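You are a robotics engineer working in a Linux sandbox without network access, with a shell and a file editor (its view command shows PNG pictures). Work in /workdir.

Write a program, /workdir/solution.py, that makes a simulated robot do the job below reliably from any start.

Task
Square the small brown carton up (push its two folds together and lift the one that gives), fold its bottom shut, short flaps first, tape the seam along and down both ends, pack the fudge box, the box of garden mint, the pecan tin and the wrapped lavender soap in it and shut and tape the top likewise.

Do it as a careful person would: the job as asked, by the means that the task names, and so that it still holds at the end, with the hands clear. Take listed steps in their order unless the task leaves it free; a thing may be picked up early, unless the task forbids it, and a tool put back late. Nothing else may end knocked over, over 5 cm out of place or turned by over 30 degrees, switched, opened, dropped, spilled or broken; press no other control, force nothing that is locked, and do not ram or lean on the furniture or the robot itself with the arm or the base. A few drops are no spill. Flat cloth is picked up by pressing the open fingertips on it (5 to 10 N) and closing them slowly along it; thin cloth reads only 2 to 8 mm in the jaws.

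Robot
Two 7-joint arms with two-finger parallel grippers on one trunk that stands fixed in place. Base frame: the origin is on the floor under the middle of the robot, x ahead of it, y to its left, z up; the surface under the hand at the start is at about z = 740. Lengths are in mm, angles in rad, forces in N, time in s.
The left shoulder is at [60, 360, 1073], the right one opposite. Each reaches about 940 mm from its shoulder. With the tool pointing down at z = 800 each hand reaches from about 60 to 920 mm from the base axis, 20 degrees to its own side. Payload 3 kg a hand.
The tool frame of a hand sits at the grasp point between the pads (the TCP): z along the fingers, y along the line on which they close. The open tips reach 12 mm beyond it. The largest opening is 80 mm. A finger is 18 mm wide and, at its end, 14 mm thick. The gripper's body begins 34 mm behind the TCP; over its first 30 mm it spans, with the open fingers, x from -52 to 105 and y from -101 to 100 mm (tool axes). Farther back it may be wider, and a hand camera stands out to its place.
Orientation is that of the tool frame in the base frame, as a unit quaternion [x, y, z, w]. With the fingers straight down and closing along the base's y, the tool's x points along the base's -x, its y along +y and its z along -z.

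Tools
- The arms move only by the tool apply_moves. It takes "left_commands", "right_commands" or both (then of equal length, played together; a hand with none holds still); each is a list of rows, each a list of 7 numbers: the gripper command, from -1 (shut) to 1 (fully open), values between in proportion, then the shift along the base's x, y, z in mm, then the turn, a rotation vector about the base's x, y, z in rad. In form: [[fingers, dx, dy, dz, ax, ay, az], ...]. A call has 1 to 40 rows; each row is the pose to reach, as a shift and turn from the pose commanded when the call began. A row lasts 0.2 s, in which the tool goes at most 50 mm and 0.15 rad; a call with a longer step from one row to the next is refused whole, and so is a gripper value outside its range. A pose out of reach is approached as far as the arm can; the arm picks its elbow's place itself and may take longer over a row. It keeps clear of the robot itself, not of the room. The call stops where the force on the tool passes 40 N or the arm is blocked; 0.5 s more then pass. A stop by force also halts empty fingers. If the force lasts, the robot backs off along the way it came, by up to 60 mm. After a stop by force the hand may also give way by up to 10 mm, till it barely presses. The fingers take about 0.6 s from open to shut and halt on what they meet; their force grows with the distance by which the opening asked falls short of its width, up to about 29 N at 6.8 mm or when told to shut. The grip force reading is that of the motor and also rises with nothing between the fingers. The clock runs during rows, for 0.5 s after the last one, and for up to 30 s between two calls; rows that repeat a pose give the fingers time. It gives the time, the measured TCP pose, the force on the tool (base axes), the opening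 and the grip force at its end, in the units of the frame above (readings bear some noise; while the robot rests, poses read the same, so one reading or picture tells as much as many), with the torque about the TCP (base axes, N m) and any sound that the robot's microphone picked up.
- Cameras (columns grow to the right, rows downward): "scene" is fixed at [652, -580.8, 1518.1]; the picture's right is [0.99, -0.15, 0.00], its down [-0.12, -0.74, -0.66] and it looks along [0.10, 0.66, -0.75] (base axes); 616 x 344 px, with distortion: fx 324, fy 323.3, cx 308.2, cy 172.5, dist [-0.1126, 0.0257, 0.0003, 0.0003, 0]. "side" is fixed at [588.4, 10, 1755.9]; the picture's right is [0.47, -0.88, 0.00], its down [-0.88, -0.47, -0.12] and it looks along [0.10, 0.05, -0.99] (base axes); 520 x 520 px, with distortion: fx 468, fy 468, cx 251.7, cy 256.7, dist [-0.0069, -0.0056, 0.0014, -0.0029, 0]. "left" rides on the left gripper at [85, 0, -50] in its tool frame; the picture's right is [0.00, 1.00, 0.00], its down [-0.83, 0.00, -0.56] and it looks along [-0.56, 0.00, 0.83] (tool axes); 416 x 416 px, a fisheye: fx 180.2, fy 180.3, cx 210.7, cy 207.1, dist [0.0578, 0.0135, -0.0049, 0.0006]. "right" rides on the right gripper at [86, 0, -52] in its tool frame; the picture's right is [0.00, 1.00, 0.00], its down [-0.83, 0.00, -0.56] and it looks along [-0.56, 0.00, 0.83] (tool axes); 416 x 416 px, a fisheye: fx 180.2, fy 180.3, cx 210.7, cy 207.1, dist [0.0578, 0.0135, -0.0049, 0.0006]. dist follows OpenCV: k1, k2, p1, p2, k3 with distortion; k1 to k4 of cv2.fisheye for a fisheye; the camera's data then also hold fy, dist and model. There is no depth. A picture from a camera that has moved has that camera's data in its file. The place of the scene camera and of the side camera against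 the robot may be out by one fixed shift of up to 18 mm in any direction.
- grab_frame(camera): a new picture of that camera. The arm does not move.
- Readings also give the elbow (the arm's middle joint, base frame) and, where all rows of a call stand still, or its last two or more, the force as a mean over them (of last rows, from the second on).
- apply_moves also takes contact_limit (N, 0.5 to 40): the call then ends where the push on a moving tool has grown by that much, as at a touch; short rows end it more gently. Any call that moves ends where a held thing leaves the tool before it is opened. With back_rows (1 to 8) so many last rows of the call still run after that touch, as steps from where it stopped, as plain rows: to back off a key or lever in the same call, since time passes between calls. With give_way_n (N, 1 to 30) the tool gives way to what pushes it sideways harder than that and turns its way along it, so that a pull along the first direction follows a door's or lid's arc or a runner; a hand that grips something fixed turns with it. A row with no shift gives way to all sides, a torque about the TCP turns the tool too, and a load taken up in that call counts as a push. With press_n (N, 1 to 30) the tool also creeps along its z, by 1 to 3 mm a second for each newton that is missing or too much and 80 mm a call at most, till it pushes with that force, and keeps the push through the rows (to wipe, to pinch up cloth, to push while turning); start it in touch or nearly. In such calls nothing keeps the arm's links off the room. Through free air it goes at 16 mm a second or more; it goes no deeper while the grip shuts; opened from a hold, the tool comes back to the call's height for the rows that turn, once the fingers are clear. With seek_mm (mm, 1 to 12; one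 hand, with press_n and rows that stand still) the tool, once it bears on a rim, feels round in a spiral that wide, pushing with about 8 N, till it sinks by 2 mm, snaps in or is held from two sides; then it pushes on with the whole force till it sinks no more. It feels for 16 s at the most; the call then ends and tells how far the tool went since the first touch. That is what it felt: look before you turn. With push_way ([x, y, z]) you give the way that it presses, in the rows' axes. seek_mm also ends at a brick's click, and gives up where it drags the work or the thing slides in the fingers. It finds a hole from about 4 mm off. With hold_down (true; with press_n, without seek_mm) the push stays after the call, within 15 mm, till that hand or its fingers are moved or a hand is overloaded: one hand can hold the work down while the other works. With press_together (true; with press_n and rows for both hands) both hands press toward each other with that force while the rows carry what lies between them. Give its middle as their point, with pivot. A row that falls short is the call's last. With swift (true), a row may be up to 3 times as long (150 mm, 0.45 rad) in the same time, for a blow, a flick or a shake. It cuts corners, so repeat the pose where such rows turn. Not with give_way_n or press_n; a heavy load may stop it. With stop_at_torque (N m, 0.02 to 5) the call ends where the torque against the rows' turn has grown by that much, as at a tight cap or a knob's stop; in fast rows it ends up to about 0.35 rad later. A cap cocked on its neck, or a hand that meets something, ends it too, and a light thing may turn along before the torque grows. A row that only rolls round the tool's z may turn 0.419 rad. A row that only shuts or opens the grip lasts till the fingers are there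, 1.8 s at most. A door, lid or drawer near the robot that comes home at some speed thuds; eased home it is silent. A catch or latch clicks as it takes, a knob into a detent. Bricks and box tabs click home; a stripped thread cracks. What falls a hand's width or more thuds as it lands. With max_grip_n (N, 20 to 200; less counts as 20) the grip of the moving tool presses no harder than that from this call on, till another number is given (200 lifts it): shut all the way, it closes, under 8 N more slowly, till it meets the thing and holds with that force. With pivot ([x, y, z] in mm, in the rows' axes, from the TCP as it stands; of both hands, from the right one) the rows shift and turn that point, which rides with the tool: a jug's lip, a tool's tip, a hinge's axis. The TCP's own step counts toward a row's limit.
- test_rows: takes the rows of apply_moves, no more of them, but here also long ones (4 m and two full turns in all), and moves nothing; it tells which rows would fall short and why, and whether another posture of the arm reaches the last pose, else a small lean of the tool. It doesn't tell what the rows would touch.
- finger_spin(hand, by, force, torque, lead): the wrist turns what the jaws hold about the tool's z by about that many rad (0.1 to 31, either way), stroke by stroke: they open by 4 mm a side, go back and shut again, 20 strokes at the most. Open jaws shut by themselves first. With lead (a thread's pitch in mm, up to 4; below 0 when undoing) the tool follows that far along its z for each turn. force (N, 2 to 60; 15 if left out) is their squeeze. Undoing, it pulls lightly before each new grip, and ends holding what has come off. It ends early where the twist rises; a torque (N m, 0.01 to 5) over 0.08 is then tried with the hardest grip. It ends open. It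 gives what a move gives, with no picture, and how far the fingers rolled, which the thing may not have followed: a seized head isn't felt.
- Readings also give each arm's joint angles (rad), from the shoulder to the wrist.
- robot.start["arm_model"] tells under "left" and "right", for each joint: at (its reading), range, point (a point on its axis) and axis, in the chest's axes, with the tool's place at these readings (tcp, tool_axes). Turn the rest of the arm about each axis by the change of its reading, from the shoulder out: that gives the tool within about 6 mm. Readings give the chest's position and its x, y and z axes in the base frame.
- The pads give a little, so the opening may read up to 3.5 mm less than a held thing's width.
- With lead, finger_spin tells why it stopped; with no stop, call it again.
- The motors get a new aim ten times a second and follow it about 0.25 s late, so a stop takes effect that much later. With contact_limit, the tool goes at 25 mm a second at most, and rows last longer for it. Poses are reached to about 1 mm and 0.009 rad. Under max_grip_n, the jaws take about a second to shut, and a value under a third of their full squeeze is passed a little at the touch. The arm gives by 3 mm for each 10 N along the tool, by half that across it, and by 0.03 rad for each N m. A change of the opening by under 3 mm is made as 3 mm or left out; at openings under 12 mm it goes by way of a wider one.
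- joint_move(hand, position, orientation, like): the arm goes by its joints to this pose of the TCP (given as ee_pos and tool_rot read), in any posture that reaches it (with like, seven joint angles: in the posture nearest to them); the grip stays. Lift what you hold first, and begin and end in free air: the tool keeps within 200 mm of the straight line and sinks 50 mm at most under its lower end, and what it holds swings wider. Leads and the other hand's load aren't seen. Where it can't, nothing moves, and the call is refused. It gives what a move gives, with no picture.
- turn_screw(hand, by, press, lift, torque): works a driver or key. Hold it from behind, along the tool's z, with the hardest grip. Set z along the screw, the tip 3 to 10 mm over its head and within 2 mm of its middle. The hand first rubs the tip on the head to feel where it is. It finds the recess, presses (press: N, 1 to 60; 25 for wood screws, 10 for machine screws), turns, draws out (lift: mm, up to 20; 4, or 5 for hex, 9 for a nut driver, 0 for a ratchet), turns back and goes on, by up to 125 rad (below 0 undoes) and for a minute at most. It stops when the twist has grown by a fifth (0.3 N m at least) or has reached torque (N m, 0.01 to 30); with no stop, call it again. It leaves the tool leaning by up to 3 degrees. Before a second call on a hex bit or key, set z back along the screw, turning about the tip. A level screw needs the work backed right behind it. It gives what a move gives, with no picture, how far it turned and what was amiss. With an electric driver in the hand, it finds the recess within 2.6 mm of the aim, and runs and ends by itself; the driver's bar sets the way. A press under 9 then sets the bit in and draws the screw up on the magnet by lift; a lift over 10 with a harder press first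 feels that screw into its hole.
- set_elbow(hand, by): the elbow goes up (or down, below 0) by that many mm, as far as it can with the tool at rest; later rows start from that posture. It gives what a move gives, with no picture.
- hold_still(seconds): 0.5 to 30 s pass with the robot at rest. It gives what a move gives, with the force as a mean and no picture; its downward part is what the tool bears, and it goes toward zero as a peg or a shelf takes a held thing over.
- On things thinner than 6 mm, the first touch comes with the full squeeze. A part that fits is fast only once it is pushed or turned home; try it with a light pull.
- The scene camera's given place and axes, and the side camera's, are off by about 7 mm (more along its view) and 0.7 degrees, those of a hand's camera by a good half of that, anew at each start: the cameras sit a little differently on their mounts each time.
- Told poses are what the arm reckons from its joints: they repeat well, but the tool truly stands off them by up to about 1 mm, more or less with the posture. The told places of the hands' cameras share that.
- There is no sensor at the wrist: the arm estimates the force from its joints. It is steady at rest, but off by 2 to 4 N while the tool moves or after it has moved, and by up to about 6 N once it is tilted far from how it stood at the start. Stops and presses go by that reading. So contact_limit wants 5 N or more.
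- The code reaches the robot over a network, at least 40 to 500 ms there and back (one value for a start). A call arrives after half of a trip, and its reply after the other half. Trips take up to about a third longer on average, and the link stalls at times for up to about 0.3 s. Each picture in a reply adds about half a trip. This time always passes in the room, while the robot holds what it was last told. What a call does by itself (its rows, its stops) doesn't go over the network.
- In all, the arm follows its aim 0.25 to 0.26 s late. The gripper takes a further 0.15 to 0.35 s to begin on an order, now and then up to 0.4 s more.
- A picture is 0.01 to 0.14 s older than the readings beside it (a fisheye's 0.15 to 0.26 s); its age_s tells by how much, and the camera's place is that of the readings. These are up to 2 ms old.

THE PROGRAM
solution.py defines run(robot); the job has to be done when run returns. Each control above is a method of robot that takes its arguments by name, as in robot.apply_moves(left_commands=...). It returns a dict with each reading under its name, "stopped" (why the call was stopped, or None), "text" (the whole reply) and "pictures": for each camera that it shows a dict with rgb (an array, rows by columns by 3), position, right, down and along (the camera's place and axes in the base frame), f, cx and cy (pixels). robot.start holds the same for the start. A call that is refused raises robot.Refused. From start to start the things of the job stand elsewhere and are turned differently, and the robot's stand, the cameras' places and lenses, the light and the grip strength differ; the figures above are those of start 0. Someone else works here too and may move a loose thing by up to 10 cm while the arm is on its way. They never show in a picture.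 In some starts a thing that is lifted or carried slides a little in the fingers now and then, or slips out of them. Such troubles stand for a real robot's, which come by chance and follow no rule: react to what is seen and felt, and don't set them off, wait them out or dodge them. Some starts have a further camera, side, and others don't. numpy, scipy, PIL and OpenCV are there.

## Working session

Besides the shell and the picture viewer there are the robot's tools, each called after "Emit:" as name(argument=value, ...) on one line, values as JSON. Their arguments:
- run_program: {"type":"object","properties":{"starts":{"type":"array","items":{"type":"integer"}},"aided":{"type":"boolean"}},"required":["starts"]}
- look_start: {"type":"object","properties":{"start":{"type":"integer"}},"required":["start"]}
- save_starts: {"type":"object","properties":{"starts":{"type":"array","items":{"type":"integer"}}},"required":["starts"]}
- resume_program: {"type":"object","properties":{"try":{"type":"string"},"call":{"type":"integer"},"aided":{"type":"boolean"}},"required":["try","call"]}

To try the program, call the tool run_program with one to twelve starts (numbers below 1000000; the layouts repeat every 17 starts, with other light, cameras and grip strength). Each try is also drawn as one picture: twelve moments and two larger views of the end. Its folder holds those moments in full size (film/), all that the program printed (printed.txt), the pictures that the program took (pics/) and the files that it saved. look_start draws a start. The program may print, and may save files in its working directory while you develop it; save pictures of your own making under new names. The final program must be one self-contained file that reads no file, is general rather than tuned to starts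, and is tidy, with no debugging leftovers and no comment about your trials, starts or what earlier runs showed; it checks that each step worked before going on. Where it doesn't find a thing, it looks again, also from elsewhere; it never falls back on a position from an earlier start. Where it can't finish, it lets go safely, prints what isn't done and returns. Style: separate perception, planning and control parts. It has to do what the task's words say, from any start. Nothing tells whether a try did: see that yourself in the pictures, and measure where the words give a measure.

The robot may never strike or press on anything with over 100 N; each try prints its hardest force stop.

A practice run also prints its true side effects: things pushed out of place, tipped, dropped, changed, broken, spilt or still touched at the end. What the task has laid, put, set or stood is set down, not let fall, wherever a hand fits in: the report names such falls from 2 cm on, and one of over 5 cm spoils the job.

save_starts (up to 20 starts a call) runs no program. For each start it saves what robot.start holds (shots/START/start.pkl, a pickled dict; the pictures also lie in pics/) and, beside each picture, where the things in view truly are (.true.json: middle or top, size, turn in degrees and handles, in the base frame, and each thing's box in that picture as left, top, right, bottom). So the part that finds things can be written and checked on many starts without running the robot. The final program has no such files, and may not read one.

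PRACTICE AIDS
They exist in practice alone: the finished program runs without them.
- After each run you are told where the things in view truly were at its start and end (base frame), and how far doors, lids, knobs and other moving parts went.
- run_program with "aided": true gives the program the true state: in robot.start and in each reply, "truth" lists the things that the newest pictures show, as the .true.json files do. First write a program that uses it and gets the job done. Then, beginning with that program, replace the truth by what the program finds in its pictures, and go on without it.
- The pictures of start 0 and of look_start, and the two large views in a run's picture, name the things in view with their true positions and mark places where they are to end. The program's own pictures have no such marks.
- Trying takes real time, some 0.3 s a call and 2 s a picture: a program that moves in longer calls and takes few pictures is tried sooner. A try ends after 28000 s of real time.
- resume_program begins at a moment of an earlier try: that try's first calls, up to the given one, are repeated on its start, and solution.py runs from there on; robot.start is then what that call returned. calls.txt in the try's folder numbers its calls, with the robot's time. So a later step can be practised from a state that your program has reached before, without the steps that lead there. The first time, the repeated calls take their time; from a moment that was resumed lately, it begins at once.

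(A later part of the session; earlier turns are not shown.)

```bash
cd /workdir && cat dev/e12.py && cat dev/e11.py && cat dev/e10.py && cat dev/ik.py && cat dev/cam.py
```

```text
def run(robot):
    g=Rig(robot); g.strict=1
    c,Q,th=look_box(g,('scene','side')); u,v=near_axes(Q,0)
    spread(g,c,u,v,125)
    g.go('left',V(480,330,1100),DOWN,80)
    c,Q,th=look_box(g,('scene','side')); u,v=near_axes(Q,0)
    carry(g,'right',c,u,v,'u+',V(640,-110,0),-110,-v); jn(g); park(g)
    for name,wid,ln,ht,be,v0,off,zT in ITEMS:
        c,Q,th=look_box(g,('scene','side')); u,v=near_axes(Q,-90); ang(g,'box',hands='')
        pick(g,name,wid,ln,ht,be,off); place(g,name,c,u,v,wid,be,v0,zT)
    park(g); ang(g,'end',('scene','side'))
def run(robot):
    g=Rig(robot); g.strict=1
    c,Q,th=look_box(g,('scene','side')); u,v=stand_axes(Q)
    d=unit(Z-u)
    g.go2(*[side_hand(c+Z*150+s*v*130,-s*v,d,10,60) for s in (1,-1)])
    c1=V(c[0],c[1],848.5)+u*15
    quarter(g,c,v,-u*35+d*9,d,10,0,c1,45)
    c2=V(c[0],c[1],792.25)
    H=quarter(g,c1,v,Z*45-u*35-u*9,-u,0,10,c2,25)
    g.go2(*H(c2+Z*200,90,60))
    park(g); ang(g,'end',('scene','side'))
def run(robot):
    g=Rig(robot); g.g['right']=0
    c,Q,th=look_box(g,('left','scene','side')); u,v=stand_axes(Q); hd=math.degrees(math.atan2(u[1],u[0]))
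    top=c+Z*52.25
    def at(a,z,psi): return gun_pose(top+u*a+Z*z,gun_ori(hd,psi))
    g.go('right',*at(-90,8,55)); gp(g,'start')
    R=lean(cam_down(v),v,30); p=touch(top+u*0+v*55,Z,R,0)
    g.go('left',p+Z*60+v*60,R,40); g.go('left',p+Z*15); g.go('left',p-Z*9,step=5); gp(g,'hold')
    g.go('right',*at(-108,10,55),step=5)
    g.go('right',*at(-125,10,30),step=5); gp(g,'off')
    g.go('right',*at(-126,-12,-20),step=5); gp(g,'turn'); jn(g)
    g.go('right',*at(-114,-12,-20),step=3); gp(g,'press')
    for z in (-25,-40,-55): g.go('right',*at(-114,z,-20),step=5); gp(g,'z%d'%z)
    for k,psi in enumerate((-10,0,10,20,30)):
        g.go('right',*at(-114,-55-k*4,psi),step=5);  print('pitched'); g.go('right',*at(-114,-59-k*4,psi),step=5); gp(g,'psi%d'%psi)
    g.go('right',*at(-150,-75,30),step=5); gp(g,'off');g.snap('scene')
    g.go('right',*at(-220,100,50)); g.go('right',*gun_pose(V(600,-380,950),gun_ori(0,55)))
    g.go('left',g.p['left']+Z*100,g=80)
    g.go('left',*view(top-u*260+Z*60+v*40,top-u*108-Z*30,v)); g.snap('left')
    g.go('left',top+Z*200+v*100,DOWN)
    g.go('left',*view(top+u*190+Z*110+v*60,top+u*108-Z*10,-v)); g.snap('left')
import pickle, numpy as np, math, sys
sys.path.insert(0,'/workdir/dev')
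from lib0 import *
from scipy.optimize import least_squares
S=pickle.load(open('/workdir/shots/8/start.pkl','rb')); M=S['arm_model']; CH=np.array([0,0,1073.])
def rod(a,t):
    K=np.array([[0,-a[2],a[1]],[a[2],0,-a[0]],[-a[1],a[0],0]]); return np.eye(3)+math.sin(t)*K+(1-math.cos(t))*K@K
def fk(h,q):
    m=M[h]; R=np.eye(3); t=np.zeros(3); P=[];A=[]
    for i in range(7):
        a=unit(m['axis'][i]); p=np.array(m['point'][i]); P.append(R@p+t+CH); A.append(R@a)
        r=rod(a,q[i]-m['at'][i]); t=t+R@(p-r@p); R=R@r
    return R@np.array(m['tcp'])+t+CH,R@np.array(m['tool_axes']).T,np.array(P),np.array(A)
def step(h,q,p,R,it=30):
    rg=np.array(M[h]['range']); q=np.array(q,float); mid=rg.mean(1); half=(rg[:,1]-rg[:,0])/2
    for _ in range(it):
        a,B,P,A=fk(h,q); e=np.r_[(p-a)/300,Rot.from_matrix(R@B.T).as_rotvec()]
        J=np.vstack([np.cross(A,a-P).T/300,A.T]); z=(q-mid)/half
        w=np.clip(1-np.abs(z)**8,0.02,1); Jw=J*w
        Ji=(w[:,None]*Jw.T)@np.linalg.inv(Jw@Jw.T+1e-4*np.eye(6))
        dq=Ji@e+(np.eye(7)-Ji@J)@(-0.08*z**3*half)
        q=np.clip(q+dq*min(1,0.2/(np.abs(dq).max()+1e-9)),rg[:,0],rg[:,1])
    a,B,P,A=fk(h,q)
    return q,np.linalg.norm(p-a),np.degrees(np.linalg.norm(Rot.from_matrix(R@B.T).as_rotvec())),P
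def follow(h,poses,q=None,quiet=False,n=12):
    q=M[h]['at'] if q is None else q; out=[]
    for p,R in [x[:2] for x in poses]:
        p0,R0=fk(h,q)[:2]; rv=Rot.from_matrix(R@R0.T).as_rotvec()
        for k in range(1,n+1): q,e,ea,P=step(h,q,p0+(p-p0)*k/n,Rot.from_rotvec(rv*k/n).as_matrix()@R0,5 if k<n else 30)
        rg=np.array(M[h]['range']); mg=np.minimum(q-rg[:,0],rg[:,1]-q)
        out.append((e,ea,mg.min(),int(mg.argmin())+1))
        if not quiet: print(h,np.round(p),'err %.0f %.0f'%(e,ea),'q',np.round(q,2).tolist(),'margin %.2f j%d'%(mg.min(),mg.argmin()+1),'elbow',np.round(P[3]),'wrist',np.round(P[5]))
    return q,out
import json, numpy as np, cv2
from PIL import Image
def load(path):
    p=json.load(open(path[:-4]+'.json')); p={k:(np.array(v,float) if isinstance(v,list) else v) for k,v in p.items()}
    p['rgb']=np.array(Image.open(path).convert('RGB')); return p
def project(pic,P):
    P=np.asarray(P,float); d=P-pic['position']
    x,y,z=d@pic['right'],d@pic['down'],d@pic['along']
    k=pic.get('dist',np.zeros(5)); fy=pic.get('fy',pic['f'])
    if pic.get('model')=='fisheye':
        r=np.hypot(x,y)+1e-9; t=np.arctan2(r,z); td=t*(1+k[0]*t**2+k[1]*t**4+k[2]*t**6+k[3]*t**8)
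        a,b=x/r*td,y/r*td
    else:
        x,y=x/z,y/z; r2=x*x+y*y; f=1+k[0]*r2+k[1]*r2**2+k[4]*r2**3
        a=x*f+2*k[2]*x*y+k[3]*(r2+2*x*x); b=y*f+k[2]*(r2+2*y*y)+2*k[3]*x*y
    return np.stack([pic['cx']+pic['f']*a,pic['cy']+fy*b],-1)
def ortho(pic,o,ex,ey,xr,yr,res):
    X,Y=np.meshgrid(np.arange(xr[0],xr[1],res),np.arange(yr[1],yr[0],-res))
    uv=project(pic,o+X[...,None]*ex+Y[...,None]*ey).astype(np.float32)
    return cv2.remap(pic['rgb'],uv[...,0],uv[...,1],cv2.INTER_CUBIC)
```

```bash
cd /workdir && ls runs | tail -5 && sed -n '255,330p' runs/054_start8/calls.txt | cut -c1-110 && cat runs/054_start8/printed.txt | head -40
```

```text
050_start8
051_start8
052_start8
053_start8
054_start8
255 496.0 s apply_moves
256 500.4 s apply_moves
257 500.5 s grab_frame
258 500.7 s grab_frame
259 505.1 s apply_moves
260 506.8 s apply_moves
261 509.6 s apply_moves
262 509.7 s grab_frame
263 513.3 s apply_moves
264 513.4 s grab_frame
265 517.1 s hold_still
266 520.1 s apply_moves
267 521.3 s apply_moves
268 521.4 s grab_frame
269 525.2 s apply_moves
270 525.3 s grab_frame
271 525.5 s grab_frame
272 527.3 s apply_moves
273 528.7 s apply_moves
274 530.0 s apply_moves
275 536.6 s apply_moves
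276 537.4 s apply_moves
277 538.6 s apply_moves
278 539.6 s apply_moves
279 541.9 s apply_moves
280 542.0 s grab_frame
281 542.1 s grab_frame
282 546.8 s apply_moves
283 547.8 s apply_moves
284 549.0 s apply_moves
285 550.6 s apply_moves
286 551.8 s apply_moves
287 553.5 s apply_moves
288 553.7 s grab_frame
289 556.5 s apply_moves
290 558.5 s apply_moves
291 562.0 s apply_moves
292 562.1 s grab_frame
293 563.3 s apply_moves
294 564.5 s apply_moves
295 566.4 s apply_moves
296 566.5 s grab_frame
297 566.6 s grab_frame
298 566.8 s grab_frame
299 569.3 s apply_moves
300 570.5 s apply_moves
301 571.7 s apply_moves
302 573.1 s apply_moves
303 574.2 s apply_moves
304 575.8 s apply_moves
305 576.0 s grab_frame
306 579.2 s apply_moves
307 582.0 s apply_moves
308 585.4 s apply_moves
309 585.5 s grab_frame
310 586.6 s apply_moves
311 587.8 s apply_moves
312 589.8 s apply_moves
313 589.9 s grab_frame
314 590.1 s grab_frame
315 590.3 s grab_frame
316 592.7 s apply_moves
317 593.9 s apply_moves
318 595.1 s apply_moves
319 600.8 s apply_moves
320 602.5 s apply_moves
321 603.7 s apply_moves
322 603.8 s grab_frame
323 606.2 s apply_moves
324 608.3 s apply_moves
325 610.2 s apply_moves
326 610.2 s grab_frame
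327 611.8 s apply_moves
328 613.2 s apply_moves
329 614.8 s apply_moves
330 614.9 s grab_frame
[in] W89.0 B ?,90,90,90 T 0,0,1,1 c[619,-102,792] u171/0 v90 |l [627,-46,912] F[0,1,2] |r [611,-160,912] F[1,-2,0]
[50] W89.0 B ?,90,90,90 T 0,0,-47,-46 c[620,-103,792] u172/0 v90 |l [635,4,894] F[0,-4,5] |r [604,-209,894] F[0,2,4]
[125] W89.0 B 90,90,90,90 T ?,0,-123,-123 c[620,-103,792] u172/-0 v90 |l [638,24,830] F[-1,0,8] |r [601,-229,830] F[1,-1,5]
[spread] W89.0 B ?,90,90,90 T 0,0,-70,-70 c[619,-103,792] u172/0 v90 |l [634,-2,987] F[1,1,1] |r [604,-204,988] F[0,0,0]
     q [1.37, 0.37, -1.16, 2.11, 0.43, 0.92, 0.32] elbow [162.0, -233.0, 1356.0]
[box] W89.0 B ?,?,?,? T -0,?,-70,? c[641,-109,792] u69/0 v90
fudge box w 48.3 18.6 F [ 0.5  1.4 -0.3] held at [-15.9 -20.8 -17.2] 0
  placed True [1.4 1.3 0.2] uv [  0.3 -32.2] z [743.0, 776.0] fell 12.0 tilt 0 yaw -22.0
[box] W89.0 B 90,?,90,90 T -0,0,-70,-70 c[641,-109,792] u69/-0 v90
box of garden mint w 70.0 18.2 F [ 0.8  0.2 -1. ] held at [  0.1   0.1 -21.5] 0
  placed True [1.6 2.4 1. ] uv [ 1.3 39.6] z [747.0, 787.0] fell 0.0 tilt 0 yaw 69.0
[box] W89.0 B 90,90,?,90 T -0,0,-70,-70 c[642,-110,792] u69/0 v90
   STOP stopped in row 4 (left hand): the held thing left the tool; the commanded pose is now the measured o
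pecan tin w 4.4 5.8 F [-0.6  0.   0.1] held at [ -14.5  128.7 -169.2] 0
   STOP stopped in row 7 (left hand): the force on the tool passed its limit at 50 N (the readings are from 
  placed False [0.8 1.5 3.3] uv [-436.2 -121. ] z [744.0, 782.0] fell 0.0 tilt 0 yaw 56.0
[box] W89.0 B ?,90,90,90 T -1,25,-69,-69 c[629,-220,792] u66/0 v90
wrapped lavender soap w 49.6 18.6 F [ 0.9  0.2 -1.8] held at [-20.6  14.1 -13.6] 0
   SHORT left [-1.3 -5.4 15.5] 
Traceback (most recent call last):
  File "solution.py", line 387, in run
    pick(g,name,wid,ln,ht,be,off); place(g,name,c,u,v,wid,be,v0,zT)
                                   ~~~~~^^^^^^^^^^^^^^^^^^^^^^^^^^^
  File "solution.py", line 376, in place
    g.go('left',g=min(80,wid+14)); q[2]=965; g.go('left',p+Z*30,step=10); g.go('left',q,step=25); g.snap('left'); t=g.truth[name]
    ~~~~^^^^^^^^^^^^^^^^^^^^^^^^^
  File "solution.py", line 77, in go
    return s.play({h:s.line(h,p,R,g,step,astep)},**kw)
           ~~~~~~^^^^^^^^^^^^^^^^^^^^^^^^^^^^^^^^^^^^^
  File "solution.py", line 56, in play
    if np.linalg.norm(s.pos(h)-s.p[h])>5+0.7*np.linalg.norm(s.force(h)) and not o['stopped']: print('   SHORT',h,s.pos(h)-s.p[h],' / '.join(extra)[:200]); s.sync(h); assert not getattr(s,'strict',0),'short'
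                                                                                                                                                                             ^^^^^^^^^^^^^^^^^^^^^^^^^
AssertionError: short
```

```bash
cd /workdir && cat shots/8/pics/*side.true.json 2>/dev/null | head -c 5000; ls shots/8 shots/8/*
```

```text
{"time_s": 0.0, "things": [{"name": "small brown carton", "centre": [624.0, -102.0, 742.0], "size": [210.0, 101.0, 4.0], "yaw": -88.0, "tilt": 0, "foot_top_z": [740.0, 743.0]}, {"name": "fudge box", "centre": [643.0, 136.0, 760.0], "size": [78.0, 50.0, 32.0], "yaw": 53.0, "tilt": 0, "foot_top_z": [744.0, 776.0], "box": [287, 315, 316, 356]}, {"name": "small brown carton inside", "top": [579.0, -103.0, 818.0], "size": [198.0, 138.0], "yaw": -88.0}, {"name": "box of garden mint", "centre": [564.0, 197.0, 764.0], "size": [72.0, 48.0, 40.0], "yaw": 53.0, "tilt": 0, "foot_top_z": [744.0, 784.0], "box": [334, 314, 365, 352]}, {"name": "pecan tin", "centre": [702.0, 213.0, 763.0], "size": [55.0, 55.0, 38.0], "yaw": 53.0, "tilt": 0, "foot_top_z": [744.0, 782.0], "box": [290, 370, 320, 399]}, {"name": "wrapped lavender soap", "centre": [626.0, 271.0, 757.0], "size": [50.0, 74.0, 26.0], "yaw": 53.0, "tilt": 0, "foot_top_z": [744.0, 770.0], "box": [331, 368, 371, 395]}, {"name": "small brown carton front bottom flap", "centre": [535.0, -104.0, 742.0], "handles": [[504.0, -71.0, 742.0]], "moves": "turns", "axis": [-0.03, 1.0, 0.0], "pivot": [573.0, -103.0, 742.0], "now": 0.0, "shut_open": [90.0, 0.0], "box": [240, 198, 308, 267]}, {"name": "small brown carton left bottom flap", "centre": [538.0, -74.0, 748.0], "handles": [[509.0, -98.0, 749.0]], "moves": "turns", "axis": [0.03, -1.0, 0.03], "pivot": [576.0, -73.0, 748.0], "now": 0.0, "shut_open":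 [90.0, 0.0], "box": [239, 200, 307, 268]}, {"name": "small brown carton back bottom flap", "centre": [539.0, -254.0, 751.0], "handles": [[510.0, -288.0, 751.0]], "moves": "turns", "axis": [0.03, -1.0, 0.0], "pivot": [577.0, -253.0, 751.0], "now": 0.0, "shut_open": [90.0, 0.0], "box": [182, 138, 264, 218]}, {"name": "wooden gift tray", "centre": [631.0, 202.0, 745.0], "size": [200.0, 210.0, 10.0], "yaw": 53.0, "tilt": 0, "foot_top_z": [740.0, 750.0], "box": [273, 307, 381, 410]}, {"name": "small brown carton left wall", "centre": [623.0, -71.0, 748.0], "moves": "turns", "axis": [-1.0, -0.03, 0.0], "pivot": [625.0, -146.0, 749.0], "now": 2.0, "shut_open": [90.0, 0.0], "box": [207, 220, 284, 296]}, {"name": "small brown carton back wall", "centre": [628.0, -251.0, 751.0], "moves": "turns", "axis": [-1.0, -0.03, 0.0], "pivot": [630.0, -356.0, 749.0], "now": 178.0, "shut_open": [90.0, 0.0], "box": [147, 156, 240, 247]}, {"name": "small brown carton right bottom flap", "centre": [543.0, -284.0, 744.0], "handles": [[513.0, -261.0, 744.0]], "moves": "turns", "axis": [-0.03, 1.0, -0.03], "pivot": [582.0, -283.0, 744.0], "now": -0.0, "shut_open": [90.0, 0.0]}, {"name": "small brown carton right wall", "centre": [628.0, -282.0, 744.0], "moves": "turns", "axis": [-1.0, -0.03, 0.0], "pivot": [626.0, -206.0, 743.0], "now": 2.0, "shut_open": [90.0, 0.0]}, {"name": "small brown carton left top flap", "centre": [708.0, -69.0, 748.0], "handles": [[737.0, -68.0, 748.0]], "moves": "turns", "axis": [-0.03, 1.0, -0.03], "pivot": [669.0, -70.0, 748.0], "now": 0.0, "shut_open": [90.0, 0.0], "box": [181, 247, 250, 318]}, {"name": "small brown carton front top flap", "centre": [712.0, -99.0, 742.0], "handles": [[742.0, -98.0, 742.0]], "moves": "turns", "axis": [0.03, -1.0, 0.0], "pivot": [674.0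, -100.0, 742.0], "now": 0.0, "shut_open": [90.0, 0.0], "box": [163, 247, 247, 320]}]}shots/8/start.pkl

shots/8:
pics
start.pkl

shots/8/pics:
000_left.json
000_left.png
000_left.true.json
000_right.json
000_right.png
000_right.true.json
000_scene.json
000_scene.png
000_scene.true.json
000_side.json
000_side.png
000_side.true.json
```

```bash
cd /workdir && cat dev/e7.py; echo ------; cat dev/e8.py; echo ------; cat dev/e9.py; echo -----; cat dev/e5.py; echo ----; cat dev/e6.py; cat dev/lay.py
```

```text
def run(robot):
    g=Rig(robot); half=108.5
    c,Q,th=look_box(g); u=Q[:,0]; u[2]=0; a=unit(u); v=np.cross(Z,a)
    R=tipR(-a,20); top=c+Z*(78.3+14.4)
    g.go('right',top+Z*60,R,0); g.go('right',top+Z*3); g.go('right',top-Z*1.5,step=2); ang(g,'top',hands='r')
    g.go('right',top-Z*1.5+v*15,step=5); ang(g,'v+15',hands='r'); g.go('right',top-Z*1.5,step=5); ang(g,'v0',hands='r'); g.go('right',top+Z*60)
    c,Q,th=look_box(g); off=Z*30+a*30/math.tan(math.radians(th))
    def hands(c,gap): return [side_hand(c+(off+s*a*(half+gap)),-s*a,Z,20,0) for s in (-1,1)]
    g.go2(*hands(c+Z*90,30)); g.go2(*hands(c,10)); g.go2(*hands(c,0),step=3); ang(g,'hold')
    def tog(c,n): 
        P=hands(c,0); g.go2(*P,step=n,press_n=6,press_together=True,pivot=list(c-g.p['right'])); g.sync('left'); g.sync('right'); print(g.last['text'][-300:] if g.last['stopped'] else '')
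    rows=[[-1,0,0,0,0,0,0]]*5
    g.last=robot.apply_moves(left_commands=rows,right_commands=rows,press_n=6,press_together=True); g.note(g.last); ang(g,'tog')
    rows=[[-1,3*k,0,0,0,0,0] for k in range(1,6)]
    g.last=robot.apply_moves(left_commands=rows,right_commands=rows,press_n=6,press_together=True); g.note(g.last); ang(g,'tog v')
    rows=[[-1,0,0,4*k,0,0,0] for k in range(1,6)]
    g.last=robot.apply_moves(left_commands=rows,right_commands=rows,press_n=6,press_together=True); g.note(g.last); ang(g,'tog z')
    print([l for l in g.last['text'].split('\n') if not l.startswith(('time_s','left_','right_','chest','left joints','right joints','truth','stops so far'))])
------
def run(robot):
    g=Rig(robot); g.go('left',V(560,400,1050)); h='right'; g.go(h,V(560,-400,1000)); g.snap('side'); O,u,v=sq_frames(g)
    def fit(): return box_fit({t['name']:t for t in g.cur})[0]
    for name,a,b,al in (('lane',-30,10,0),('off',-80,10,0),('lane',-30,10,20),('back',90,10,20),('back',90,10,-20)):
        xy=(O+a*u+b*v)[:2]; z=747+min(5.2,(a+105)*0.035)
        R=tipR(V(0,1,0),al); low=12*math.cos(math.radians(al))+9*abs(math.sin(math.radians(al)))
        g.go(h,V(*xy,z+low+50),R,0); g.go(h,V(*xy,z+low+3)); f0=g.force(h)
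        g.go(h,V(*xy,z+low-5),step=3); out=[g.force(h)-f0]; c0=fit()
        for dx,dy in ((-25,0),(0,0)):
            g.go(h,V(xy[0]+dx,xy[1]+dy,z+low-5),step=3); out+=[g.force(h)-f0,np.round(fit()-c0)[:2]]
        print(name,al,*out); g.go(h,V(*xy,z+low+50))
------
def run(robot):
    g=Rig(robot); g.g['right']=0
    c,Q,th=look_box(g,('left','scene','side')); u,v=stand_axes(Q); hd=math.degrees(math.atan2(u[1],u[0]))
    top=c+Z*52.25
    def at(a,z,psi): return gun_pose(top+u*a+Z*z,gun_ori(hd,psi))
    g.go('right',*at(-90,8,55))
    R=lean(cam_down(v),v,30); p=touch(top+u*40+v*45,Z,R,0)
    g.go('left',p+Z*60+v*60,R,40); g.go('left',p+Z*15); g.go('left',p-Z*4,step=5); ang(g,'hold')
    g.go('right',*at(-108.5,8,50),step=5)
    g.play({'right':[at(-108.5-8*math.sin(t),8*math.cos(t),50-40*t/1.571) for t in np.linspace(0,1.571,9)[1:]]}); ang(g,'over','left')
    g.go('right',*at(-116.5,-30,10),step=5); ang(g,'-30'); g.go('right',*at(-116.5,-60,10),step=5); ang(g,'-60'); jn(g)
    for psi in (30,45,52,59,66):
        rel=math.radians(psi+90); blade=-(12*math.sin(rel)*1+26*math.cos(rel))
        g.go('right',*at(-108.5-max(8,blade-4),-60,psi)); ang(g,'psi%d'%psi,hands='r')
    g.go('right',*at(-135,-60,66),step=5); ang(g,'off20'); g.go('right',*at(-175,-50,66),step=8); ang(g,'off60'); g.snap('scene')
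    g.go('right',*at(-220,100,66)); ang(g,'away'); g.go('right',*gun_pose(V(600,-380,950),gun_ori(0,55)))
    g.go('left',g.p['left']+Z*100,g=80); ang(g,'free',('side','scene'),hands='')
    g.go('left',*view(top-u*260+Z*110+v*60,top-u*108-Z*30,v)); g.snap('left'); g.go('left',V(480,330,1100),DOWN); g.snap('side')
-----
def run(robot):
    g=Rig(robot); O,u,v=sq_frames(g); g.go('left',V(600,100,900)); g.go('right',V(600,-400,900)); g.snap('side')
    pass1(g,O,u,v); pass2(g,O,u,v); g.snap('scene'); robot.hold_still(seconds=10); ang(g,'10s','side',hands='')
----
def run(robot):
    g=Rig(robot); O,u,v=sq_frames(g)
    def P(a,z): return O+a*u+z*Z
    def shut(side,a,h,al):
        i=-side*u; t=math.radians(al); z=-Z*math.cos(t)+i*math.sin(t); x=i*math.cos(t)+Z*math.sin(t)
        return P(a,h)-9*x-12*z,frame(z,np.cross(z,x)),0
    g.go2(shut(-1,-125,120,8),shut(1,275,120,8)); g.snap('side'); g.go2(shut(-1,-120,12,8),shut(1,270,12,8),step=20)
    for aL,hL,aR,hR in [(0,1.5,0,1.5),(8,3.5,0,1.5),(8,3.5,-4,1.5),(8,3.5,3,2),(3,2,0,1.5),(-4,1.5,0,1.5),(0,1.5,-4,1.5),(0,1.5,3,2),(12,5,0,1.5),(0,3,0,3),(0,1.5,0,1.5)]:
        out=[]
        g.go2(shut(-1,-116,hL,aL),shut(1,266,hR,aR),step=10)
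        for k in (4,6,8,10,12,14,16):
            g.go2(shut(-1,-105+k,hL,aL),shut(1,255-k,hR,aR),step=3)
            g.go('right',*shut(1,255-k,hR+5,aR))
            th=g.truth['small brown carton left wall']['now']; f=abs(g.force('right')@u); out.append('%.0f:%.1f'%(f,th))
            if th>3 or (k>=8 and f<5): break
            g.go('right',*shut(1,255-k,hR,aR))
        g.go('right',*shut(1,255-k,hR,aR))
        g.go2(shut(-1,-116,hL,aL),shut(1,266,hR,aR),step=5)
        print((aL,hL,aR,hR),*out,'rest',g.truth['small brown carton left wall']['now'],(sq_frames(g)[0]-O)[:2])
        if abs((sq_frames(g)[0]-O)@u)>9: break
import json,glob,sys,numpy as np,cv2
sys.path.insert(0,'dev'); from cam import *
ims=[]
for s in range(17):
    T={}
    for f in glob.glob(f'shots/{s}/pics/*.true.json'):
        for t in json.load(open(f))['things']: T[t['name']]=t
    def f(n):
        t=T.get(n); return '(%4d,%4d)%4d'%(*t['centre'][:2],t['yaw']) if t else '-'*15
    print(s,'carton',f('small brown carton'),'tray',f('wooden gift tray'),'gun',f('blue tape gun'),'leaf',f('carton leaflet'),len(glob.glob(f'shots/{s}/pics/*side.png')))
    c=glob.glob(f'shots/{s}/pics/*side.png') or glob.glob(f'shots/{s}/pics/*scene.png')
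    im=ortho(load(c[0]),np.array([0,0,740.]),np.array([0,-1.,0]),np.array([1.,0,0]),(-520,720),(380,1120),4).copy()
    for x in (500,600,700,800,900): cv2.line(im,(0,(1120-x)//4),(8,(1120-x)//4),(255,255,0),1)
    cv2.line(im,(130,175),(130,185),(255,255,0),1); cv2.putText(im,str(s),(2,12),0,0.45,(0,255,255),1); ims.append(im)
ims+= [ims[0]*0]*3
Image.fromarray(np.vstack([np.hstack(ims[i:i+5]) for i in range(0,20,5)])).save('v/a.png')
```

```bash
cd /workdir && ls runs/040_start8 runs/041_start8 | head -30; cat runs/040_start8/printed.txt; cat runs/041_start8/printed.txt; cat runs/043_start8/printed.txt; python3 dev/lay.py
```

```text
runs/040_start8:
calls.txt
film
film.png
pics
printed.txt
solution.py

runs/041_start8:
calls.txt
film
film.png
pics
printed.txt
solution.py
[10 s] W92.4 B 110,127,-1,-1 T 0,0,?,1 c[655,-120,866] u-44/-0 v-90 |l [601,-82,919] F[3,2,8] |r [715,-164,914] F[0,-2,8]
[rest] W91.0 B 67,77,-1,-1 T 0,0,1,? c[654,-120,866] u-44/0 v-90
[20 s] W90.2 B 117,118,-1,-1 T 0,0,?,1 c[668,-129,866] u-43/-0 v-90 |l [601,-83,922] F[1,1,11] |r [714,-162,909] F[-2,0,1]
[rest] W88.0 B 71,77,-1,-1 T 0,0,?,0 c[669,-130,866] u-43/-0 v-90
[30 s] W89.4 B 117,121,-1,-1 T 0,0,?,1 c[665,-127,866] u-42/-0 v-90 |l [601,-84,921] F[2,0,6] |r [714,-162,908] F[-2,2,2]
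[rest] W88.9 B 71,77,-1,-1 T 0,0,?,1 c[665,-127,866] u-42/0 v-90
[60 s] W89.1 B 117,120,-1,-1 T 0,0,?,1 c[665,-127,866] u-41/-0 v-90 |l [600,-84,920] F[-1,0,8] |r [713,-162,909] F[-1,2,2]
[rest] W88.6 B 71,77,-1,-1 T 0,0,?,1 c[664,-128,866] u-41/0 v-90
[0 s] W85.2 B 148,148,-1,-1 T 0,0,?,1 c[663,-125,868] u-42/1 v-89 |l [597,-79,905] F[3,-1,3] |r [718,-167,891] F[-1,1,0]
[rest] W87.4 B 92,94,-1,-1 T 0,0,?,1 c[659,-123,866] u-43/0 v-90
[rest] W87.4 B 92,94,-1,-1 T 0,0,0,? c[659,-123,866] u-43/0 v-90
[on] W87.4 B 92,90,-1,-1 T 0,0,0,? c[659,-123,866] u-43/0 v-90 |r [607,-178,1005] F[1,0,5]
[30] W88.0 B 87,83,24,-1 T 0,0,-2,? c[661,-121,866] u-43/0 v-90 |r [632,-153,998] F[0,-2,11]
[90] W87.7 B 90,90,90,-1 T 0,?,9,-0 c[648,-135,868] u-43/-0 v-88 |r [648,-134,931] F[2,1,5]
[rest] W87.6 B 89,84,45,-1 T 0,?,2,? c[652,-129,866] u-43/-0 v-90
[on] W87.6 B 89,84,45,-1 T 0,0,?,0 c[653,-129,867] u-43/0 v-90 |r [705,-72,1004] F[0,-1,4]
[30] W88.7 B 88,85,43,19 T 0,0,?,-4 c[648,-134,866] u-43/-0 v-90 |r [681,-97,1000] F[-1,2,12]
[90] W89.5 B 90,90,42,90 T 0,?,0,4 c[668,-116,866] u-43/-0 v-90 |r [664,-116,930] F[0,0,2]
[rest] W88.8 B 87,88,42,45 T 0,?,1,1 c[660,-122,866] u-41/-0 v-90
   SHORT left [-8.1 59.4 16.8] right hand out of reach, approached as far as the arm can: row 28 (row 28: the arm is stretched; short by 6.0 mm and 0.017 rad)
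   SHORT right [-59.6 -34.9  18.2] right hand out of reach, approached as far as the arm can: row 28 (row 28: the arm is stretched; short by 6.0 mm and 0.017 rad)
   SHORT left [-23.3  55.4 105. ] right hand out of reach, approached as far as the arm can: row 2 (row 2: the arm is stretched; short by 29.0 mm and 0.035 rad)
   SHORT right [-30.7 -47.7 131.9] right hand out of reach, approached as far as the arm can: row 2 (row 2: the arm is stretched; short by 29.0 mm and 0.035 rad)
   SHORT left [-29.7  54.6  87.5] right hand out of reach, approached as far as the arm can: row 6 (row 6: the arm is stretched; short by 4.0 mm and 0.0 rad)
   SHORT right [-18.5 -49.7 114.1] right hand out of reach, approached as far as the arm can: row 6 (row 6: the arm is stretched; short by 4.0 mm and 0.0 rad)
[touch] W88.8 B 87,88,42,45 T 0,0,1,? c[660,-122,866] u-41/0 v-90 |l [538,14,953] F[0,-1,-2] |r [734,-254,980] F[2,-2,3]
   SHORT left [-26.5  48.8  74.8] left hand out of reach, approached as far as the arm can: row 5 (row 5: joint 1, 6, 7 at its end (1 is at the shoulder); short by 4.0 mm and 0.017 rad)
   SHORT right [-15.1 -43.   91.8] left hand out of reach, approached as far as the arm can: row 5 (row 5: joint 1, 6, 7 at its end (1 is at the shoulder); short by 4.0 mm and 0.017 rad)
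Traceback (most recent call last):
  File "solution.py", line 301, in run
    g.go2(*hands(c+Z*140,50)); g.go2(*hands(c,15)); g.go2(*hands(c,0),step=4); ang(g,'touch'); g.go2(*hands(c,-4),step=3); ang(g,'hold')
                                                                                               ~~~~~^^^^^^^^^^^^^^^^^^^^^
  File "solution.py", line 75, in go2
    return s.play({'left':s.line('left',*L,n=n),'right':s.line('right',*Rr,n=n)},**kw)
           ~~~~~~^^^^^^^^^^^^^^^^^^^^^^^^^^^^^^^^^^^^^^^^^^^^^^^^^^^^^^^^^^^^^^^^^^^^^
  File "solution.py", line 46, in play
    o=s.r.apply_moves(**args,**kw); s.last=o; s.note(o)
Refused: row 1 steps farther than a row can; nothing moved
[on] W87.4 B 83,83,0,-1 T 0,0,0,? c[619,-111,866] u-10/0 v-90 |r [606,-186,1005] F[-2,-1,7]
[30] W89.4 B 84,83,24,-1 T 0,0,-3,? c[619,-105,866] u-10/-0 v-90 |r [613,-150,999] F[1,-1,11]
[90] W89.1 B 90,90,90,-1 T ?,0,5,-0 c[614,-126,866] u-10/0 v-90 |r [616,-126,930] F[1,2,4]
[on] W88.9 B 88,85,45,-1 T 0,0,?,1 c[616,-118,867] u-11/-0 v-90 |r [631,-42,1005] F[-1,-1,4]
[30] W88.9 B 87,85,44,23 T 0,0,?,-2 c[615,-122,866] u-11/-0 v-90 |r [624,-77,999] F[0,-1,12]
[90] W89.5 B 90,90,44,90 T 0,?,0,5 c[620,-100,866] u-11/-0 v-90 |r [619,-102,930] F[-1,-2,5]
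[ready] W88.9 B 88,88,44,45 T ?,?,1,? c[617,-110,866] u-9/0 v-90
MARK 337.9
[held] W89.0 B 90,90,86,87 T 0,?,1,2 c[617,-109,866] u-10/-0 v-90 |l [547,-99,936] F[0,1,14]
shut gun c [-33.6  17.7  -0.9] h [59.7  0.  -1.5] yaw -3.0 tilt 0 [740.0, 798.0] F [-0.5  0.1  0.9] T [0.21, 0.23, 0.08] w 22.1
half gun c [-32.8  17.7  -1.2] h [60.8  0.6 -0.3] yaw -15.0 tilt 59 [733.0, 1011.0] F [ 1.9 -1.7 -2.1] T [0.16, 0.49, -0.17] w 22.1
up gun c [-33.1  17.8  -1.3] h [61.3  0.6 -0.3] yaw -4.0 tilt 90 [789.0, 1104.0] F [ 1.6 -1.8 -2.6] T [-0.08, 0.71, -0.25] w 22.1
     q [-0.81, 1.18, 0.38, 0.96, 0.97, 1.92, 0.33] elbow [305.0, -571.0, 1123.0]
     q [-0.5, 0.49, 0.7, 1.74, 1.47, 1.14, 0.46] elbow [266.0, -411.0, 1321.0]
[near] W88.9 B 90,90,88,89 T 0,?,1,? c[617,-109,866] u-10/-0 v-90 |l [548,-99,934] F[-1,0,11] |r [801,-138,1032] F[1,-3,-2]
     q [-0.35, 0.86, 0.59, 1.43, 1.34, 1.15, 1.03] elbow [342.0, -416.0, 1227.0]
[126] W88.9 B 90,90,88,89 T 0,?,1,? c[617,-109,866] u-10/-0 v-90 |r [787,-135,1033] F[4,-2,-2]
[122] W88.9 B 90,90,88,89 T 0,?,1,? c[617,-109,866] u-10/-0 v-90 |r [783,-134,1033] F[4,-1,-2]
[119] W88.9 B 90,90,88,89 T 0,?,1,? c[617,-109,866] u-10/-0 v-90 |r [781,-135,1033] F[5,-1,-1]
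[116] W88.9 B 90,90,88,89 T 0,?,1,? c[617,-109,866] u-10/-0 v-90 |r [778,-134,1032] F[6,-2,-2]
[mid] W88.9 B 90,90,88,89 T 0,?,1,1 c[617,-109,866] u-10/-0 v-90 |l [548,-99,934] F[-1,1,11] |r [777,-133,1062] F[5,-4,-3]
[edge] W88.9 B 90,90,89,90 T 0,?,1,1 c[617,-109,866] u-10/-0 v-90 |l [548,-99,934] F[-1,1,11] |r [778,-134,1088] F[5,-3,-3]
    heard: rip
[over] W88.9 B 90,90,89,90 T 0,?,1,1 c[617,-109,866] u-10/-0 v-90 |l [547,-99,934] F[-1,1,11] |r [653,-113,1087] F[6,-2,-1]
[top] W88.9 B 90,90,90,90 T 0,?,1,1 c[617,-109,866] u-10/-0 v-90 |l [548,-99,934] F[-1,0,9] |r [629,-108,1088] F[2,-2,4]
[let go] W88.9 B 90,90,90,90 T 0,?,1,2 c[617,-109,867] u-9/-0 v-90 |l [528,-95,958] F[1,1,-1] |r [629,-108,1088] F[1,-1,5]
    heard: rip, rip
[half] W88.9 B 90,90,90,90 T 0,?,?,5 c[618,-103,866] u-10/-0 v-90 |r [545,-94,1088] F[3,-2,6]
    heard: rip, rip
[end] W88.9 B 90,90,90,90 T 0,?,?,5 c[618,-103,866] u-9/-0 v-90 |r [457,-80,1088] F[3,-2,6]
     q [-0.56, -0.32, 0.8, 2.68, 2.0, 1.5, 0.08] elbow [54.0, -287.0, 1391.0]
0 carton --------------- tray ( 693, 263) 180 gun ( 783,-437)  -3 leaf --------------- 1
1 carton ( 771,-168) -99 tray ( 783, 137) -87 gun --------------- leaf --------------- 1
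2 carton ( 640, -72) -86 tray ( 592, 190)  70 gun --------------- leaf --------------- 1
3 carton ( 635, -11) -65 tray ( 667, 263) -78 gun --------------- leaf --------------- 1
4 carton ( 592, -70) -62 tray ( 682, 192) -81 gun --------------- leaf --------------- 1
5 carton ( 612,  -3) -59 tray ( 645, 310) 138 gun --------------- leaf --------------- 1
6 carton ( 620, -41)-105 tray ( 590, 254) -97 gun ( 651,-460)  19 leaf --------------- 1
7 carton ( 591, -99) -65 tray ( 665, 207) -68 gun --------------- leaf --------------- 1
8 carton ( 624,-102) -88 tray ( 631, 202)  53 gun --------------- leaf --------------- 1
9 carton ( 686, -49)-103 tray ( 656, 255) 157 gun --------------- leaf --------------- 1
10 carton ( 616,-111) -98 tray ( 625, 195) 115 gun ( 684,-480)  -1 leaf --------------- 1
11 carton ( 706,-170) -70 tray ( 686, 154)  79 gun --------------- leaf --------------- 1
12 carton ( 733,-117) -74 tray ( 749, 153)-117 gun --------------- leaf --------------- 1
13 carton --------------- tray ( 625, 161) -10 gun --------------- leaf --------------- 1
14 carton ( 649, -68) -99 tray ( 575, 180)   6 gun --------------- leaf --------------- 1
15 carton ( 586, -53) -67 tray ( 638, 242)  23 gun ( 688,-417)  -1 leaf --------------- 1
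16 carton ( 607, -87)  -6 tray ( 629, 202)  46 gun --------------- leaf --------------- 1
```

View /workdir/v/a.png

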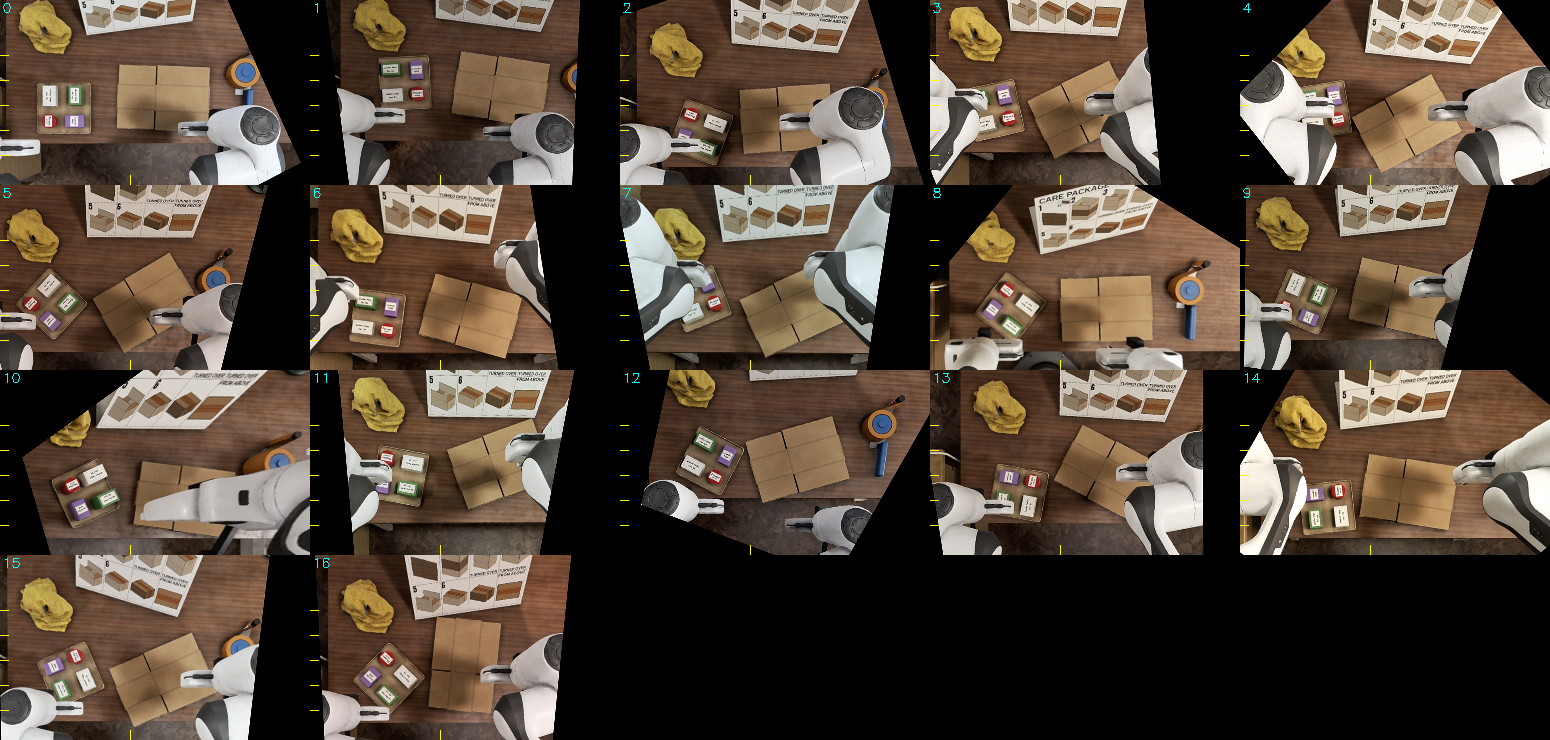

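```bash
cd /workdir && for r in 031 035 040 041 043 045 047; do echo "=== $r"; sed -n '/^def run/,$p' runs/${r}_start8/solution.py; done
```

```text
=== 031
def run(robot):
    g=Rig(robot); c,Q,th=look_box(g); u,v=flat_axes(Q)
    g.go('right',V(450,-560,1100),DOWN,80)
    g.go('left',V(520,0,1050),DOWN); g.go('left',V(480,-100,1050),frame(-Z,(1,0,0)))
    tip_up(g,'left',c,u,v); g.snap('scene')
    g.go('left',g=40); g.go('left',g.p['left']+Z*80); park(g); ang(g,'free',('side','scene'),hands='')
=== 035
def run(robot):
    g=Rig(robot); c,Q,th=look_box(g); u,v=stand_axes(Q)
    T={t['name']:t for t in g.cur}; H=V(*T['small brown carton back bottom flap']['pivot'])
    R=cam_down(u); g.go('right',H+Z*130,R,40); g.go('right',H+Z*55,step=20); g.go('right',g=0); ang(g,'pinch','side',hands='r')
    g.go('right',H+Z*75,step=10); ang(g,'lift20','side',hands='r')
    g.go('right',H+Z*57,step=10)
    c2=V(650,-115,c[2]); Y=rz(43); g.go('right',c2+Y@(H+Z*57-c),Y@R,step=15,astep=.06); ang(g,'moved','side',hands='r')
    g.go('right',g.p['right']-Z*2); g.go('right',g=40); g.go('right',g.p['right']+Z*80); park(g)
    c,Q,th=look_box(g); u,v=stand_axes(Q); ang(g,'free',hands='')
    P=lambda deg,**k:(short_pose(c,u,v,-1,deg,-1,**k),short_pose(c,u,v,1,deg,-1,**k))
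    up=lambda q,h:[(p+Z*h,R,w) for p,R,w in q]
    g.go2(*up(P(0,gap=15),70)); g.go2(*P(0,gap=15)); ang(g,'ready','side')
    for a0,a1 in ((0,30),(30,60),(60,90)):
        q=[P(a) for a in np.linspace(a0,a1,6)]; g.play({'left':[x[0] for x in q],'right':[x[1] for x in q]}); ang(g,a1)
    g.snap('scene'); q=[P(a,r=38) for a in np.linspace(90,35,8)]; g.play({'left':[x[0] for x in q],'right':[x[1] for x in q]}); g.go2(*up(q[-1],90)); ang(g,'rest','side',hands='')
=== 040
def run(robot):
    g=Rig(robot); c,Q,th=look_box(g); u,v=stand_axes(Q)
    P=lambda a,b,**k:(short_pose(c,u,v,-1,a,-1,**k),short_pose(c,u,v,1,b,-1,**k))
    g.go2(*up(P(40,40,r=38,gap=5),60)); rest=40
    for ta,tb,wait in ((120,135,10),(120,135,20),(120,135,30),(120,135,60),(170,175,0)):
        r=30 if ta<150 else 40
        g.go2(*P(rest,rest,r=34,gap=5))
        ok=both(g,[P(a,b,r=r) for a,b in zip(np.linspace(rest,ta,10),np.linspace(rest,tb,10))],**({'contact_limit':20} if ta>150 else {}))
        t0=time.time()
        for k in range(0,wait,30): robot.hold_still(seconds=min(30,wait))
        ang(g,'%d s'%wait)
        both(g,[P(a,b,r=r,gap=2) for a,b in zip(np.linspace(ta,60,5),np.linspace(tb,60,5))]); g.go2(*up(P(60,60,r=r),20)); ang(g,'rest',hands=''); rest=60
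    g.go2(*up(P(60,60,r=r),90)); ang(g,'rest','side',hands='')
=== 041
def run(robot):
    g=Rig(robot)
    g.go('left',V(480,330,1100),DOWN)
    for name in ('v-','v+'):
        c,Q,th=look_box(g); u,v=stand_axes(Q)
        H,i=hinge(c,u,v,name); edge_fold(g,'right',H,i,cam_down(-v),50,dbg=False); ang(g,'rest','side',hands='')
    park(g); c,Q,th=look_box(g); u,v=stand_axes(Q)
    a=u; half=108.5
    def hands(c,gap): return [side_hand(c+s*a*(half+gap),-s*a,Z,35,60) for s in (-1,1)]
    g.go2(*hands(c+Z*140,50)); g.go2(*hands(c,15)); g.go2(*hands(c,0),step=4); ang(g,'touch'); g.go2(*hands(c,-4),step=3); ang(g,'hold')
    g.go2(*hands(c+Z*25,-4),step=5); ang(g,'lift'); robot.hold_still(seconds=2); ang(g,'2s','side'); g.go2(*hands(c,-4),step=5); g.go2(*hands(c,15)); g.go2(*hands(c+Z*140,50)); park(g); ang(g,'free','side')
=== 043
def run(robot):
    g=Rig(robot); g.truth['blue tape gun']={'centre':[665,-482,769],'yaw':-3}
    c,Q,th=look_box(g); u,v=stand_axes(Q); g.go('left',V(480,330,1100),DOWN)
    carry(g,'right',c,u,v,'v-',(620,-110),-10,-u)
    for name in ('v-','v+'):
        c,Q,th=look_box(g); u,v=stand_axes(Q)
        H,i=hinge(c,u,v,name); edge_fold(g,'right',H,i,cam_down(-v),50,dbg=False)
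    park(g); c,Q,th=look_box(g); u,v=stand_axes(Q); hd=math.degrees(math.atan2(u[1],u[0])); ang(g,'ready',hands=''); print('MARK',g.last['time_s'])
    hold_flaps(g,c,u,v,press=5); ang(g,'held','side',hands='l')
    g.snap('right'); take_gun(g); jn(g)
    top=c+Z*52.25
    def at(a,z,psi): return gun_pose(top+u*a+Z*z,gun_ori(hd,psi))
    g.go('right',*at(175,60,60)); jn(g); g.go('right',*at(140,-55,95)); ang(g,'near'); jn(g)
    for a in (126,122,119,116): g.go('right',*at(a,-55,95),step=3); ang(g,a,hands='r')
    g.snap('scene'); g.go('right',*at(116,-25,95),step=6); ang(g,'mid'); g.go('right',*at(116,0,95),step=6); ang(g,'edge','scene')
    g.play({'right':[at(108.5+8*math.cos(t),8*math.sin(t),95-40*t/1.571) for t in np.linspace(0,1.571,9)[1:]]}); ang(g,'over','scene')
    g.go('right',*at(85,8,55),step=6); ang(g,'top')
    g.go('left',g.p['left']+Z*30-u*20); ang(g,'let go'); g.go('left',*view(top+V(0,230,120),top,(-1,0,0))); g.snap('left')
    g.go('right',*at(0,8,55),step=8); ang(g,'half','left',hands='r')
    g.go('right',*at(-90,8,55),step=8); ang(g,'end',('left','scene'),hands='r'); jn(g)
=== 045
def run(robot):
    g=Rig(robot); g.g['right']=0
    c,Q,th=look_box(g,('left','scene','side')); u,v=stand_axes(Q); hd=math.degrees(math.atan2(u[1],u[0]))
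    top=c+Z*52.25
    def at(a,z,psi): return gun_pose(top+u*a+Z*z,gun_ori(hd,psi))
    g.go('right',*at(-90,8,55)); gp(g,'start')
    R=lean(cam_down(v),v,30); p=touch(top+u*40+v*55,Z,R,0)
    g.go('left',p+Z*60+v*60,R,40); g.go('left',p+Z*15); g.go('left',p-Z*7,step=5); gp(g,'hold')
    for a in (-115,-135,-155,-175):
        g.go('right',*at(a,12,55),step=5); gp(g,'a%d'%a)
    g.snap('scene')
    for ph in (15,30,45,60,75,90):
        t=math.radians(ph); r=67+ph/15*2
        g.go('right',*at(-108.5-r*math.cos(t)-12*math.sin(t),-r*math.sin(t)+12*math.cos(t),max(0,55-ph)),step=5); gp(g,'ph%d'%ph); 
        if ph in(45,90): g.snap('scene')
    jn(g)
    g.go('right',*at(-116,-80,0),step=5); gp(g,'press');g.snap('scene')
    g.go('right',*at(-116,-95,0),step=5); gp(g,'down');g.snap('scene')
    g.go('right',*at(-146,-95,0),step=5); gp(g,'off');g.snap('scene')
    g.go('left',g.p['left']+Z*100,g=80)
    g.go('left',*view(top-u*200+Z*20+v*160,top-u*108-Z*30,-u)); g.snap('left')
=== 047
def run(robot):
    g=Rig(robot); g.g['right']=0
    g.go('left',V(560,250,1100),DOWN)
    put_gun(g,V(665,-482,769),-3); g.go('right',V(560,-400,1050),DOWN)
    c,Q,th=look_box(g,('scene','side')); u,v=stand_axes(Q); gun(g,'gun')
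    flip(g,c,u,v,V(c[0],c[1],792.25))
    park(g); ang(g,'end',('scene','side'))
```

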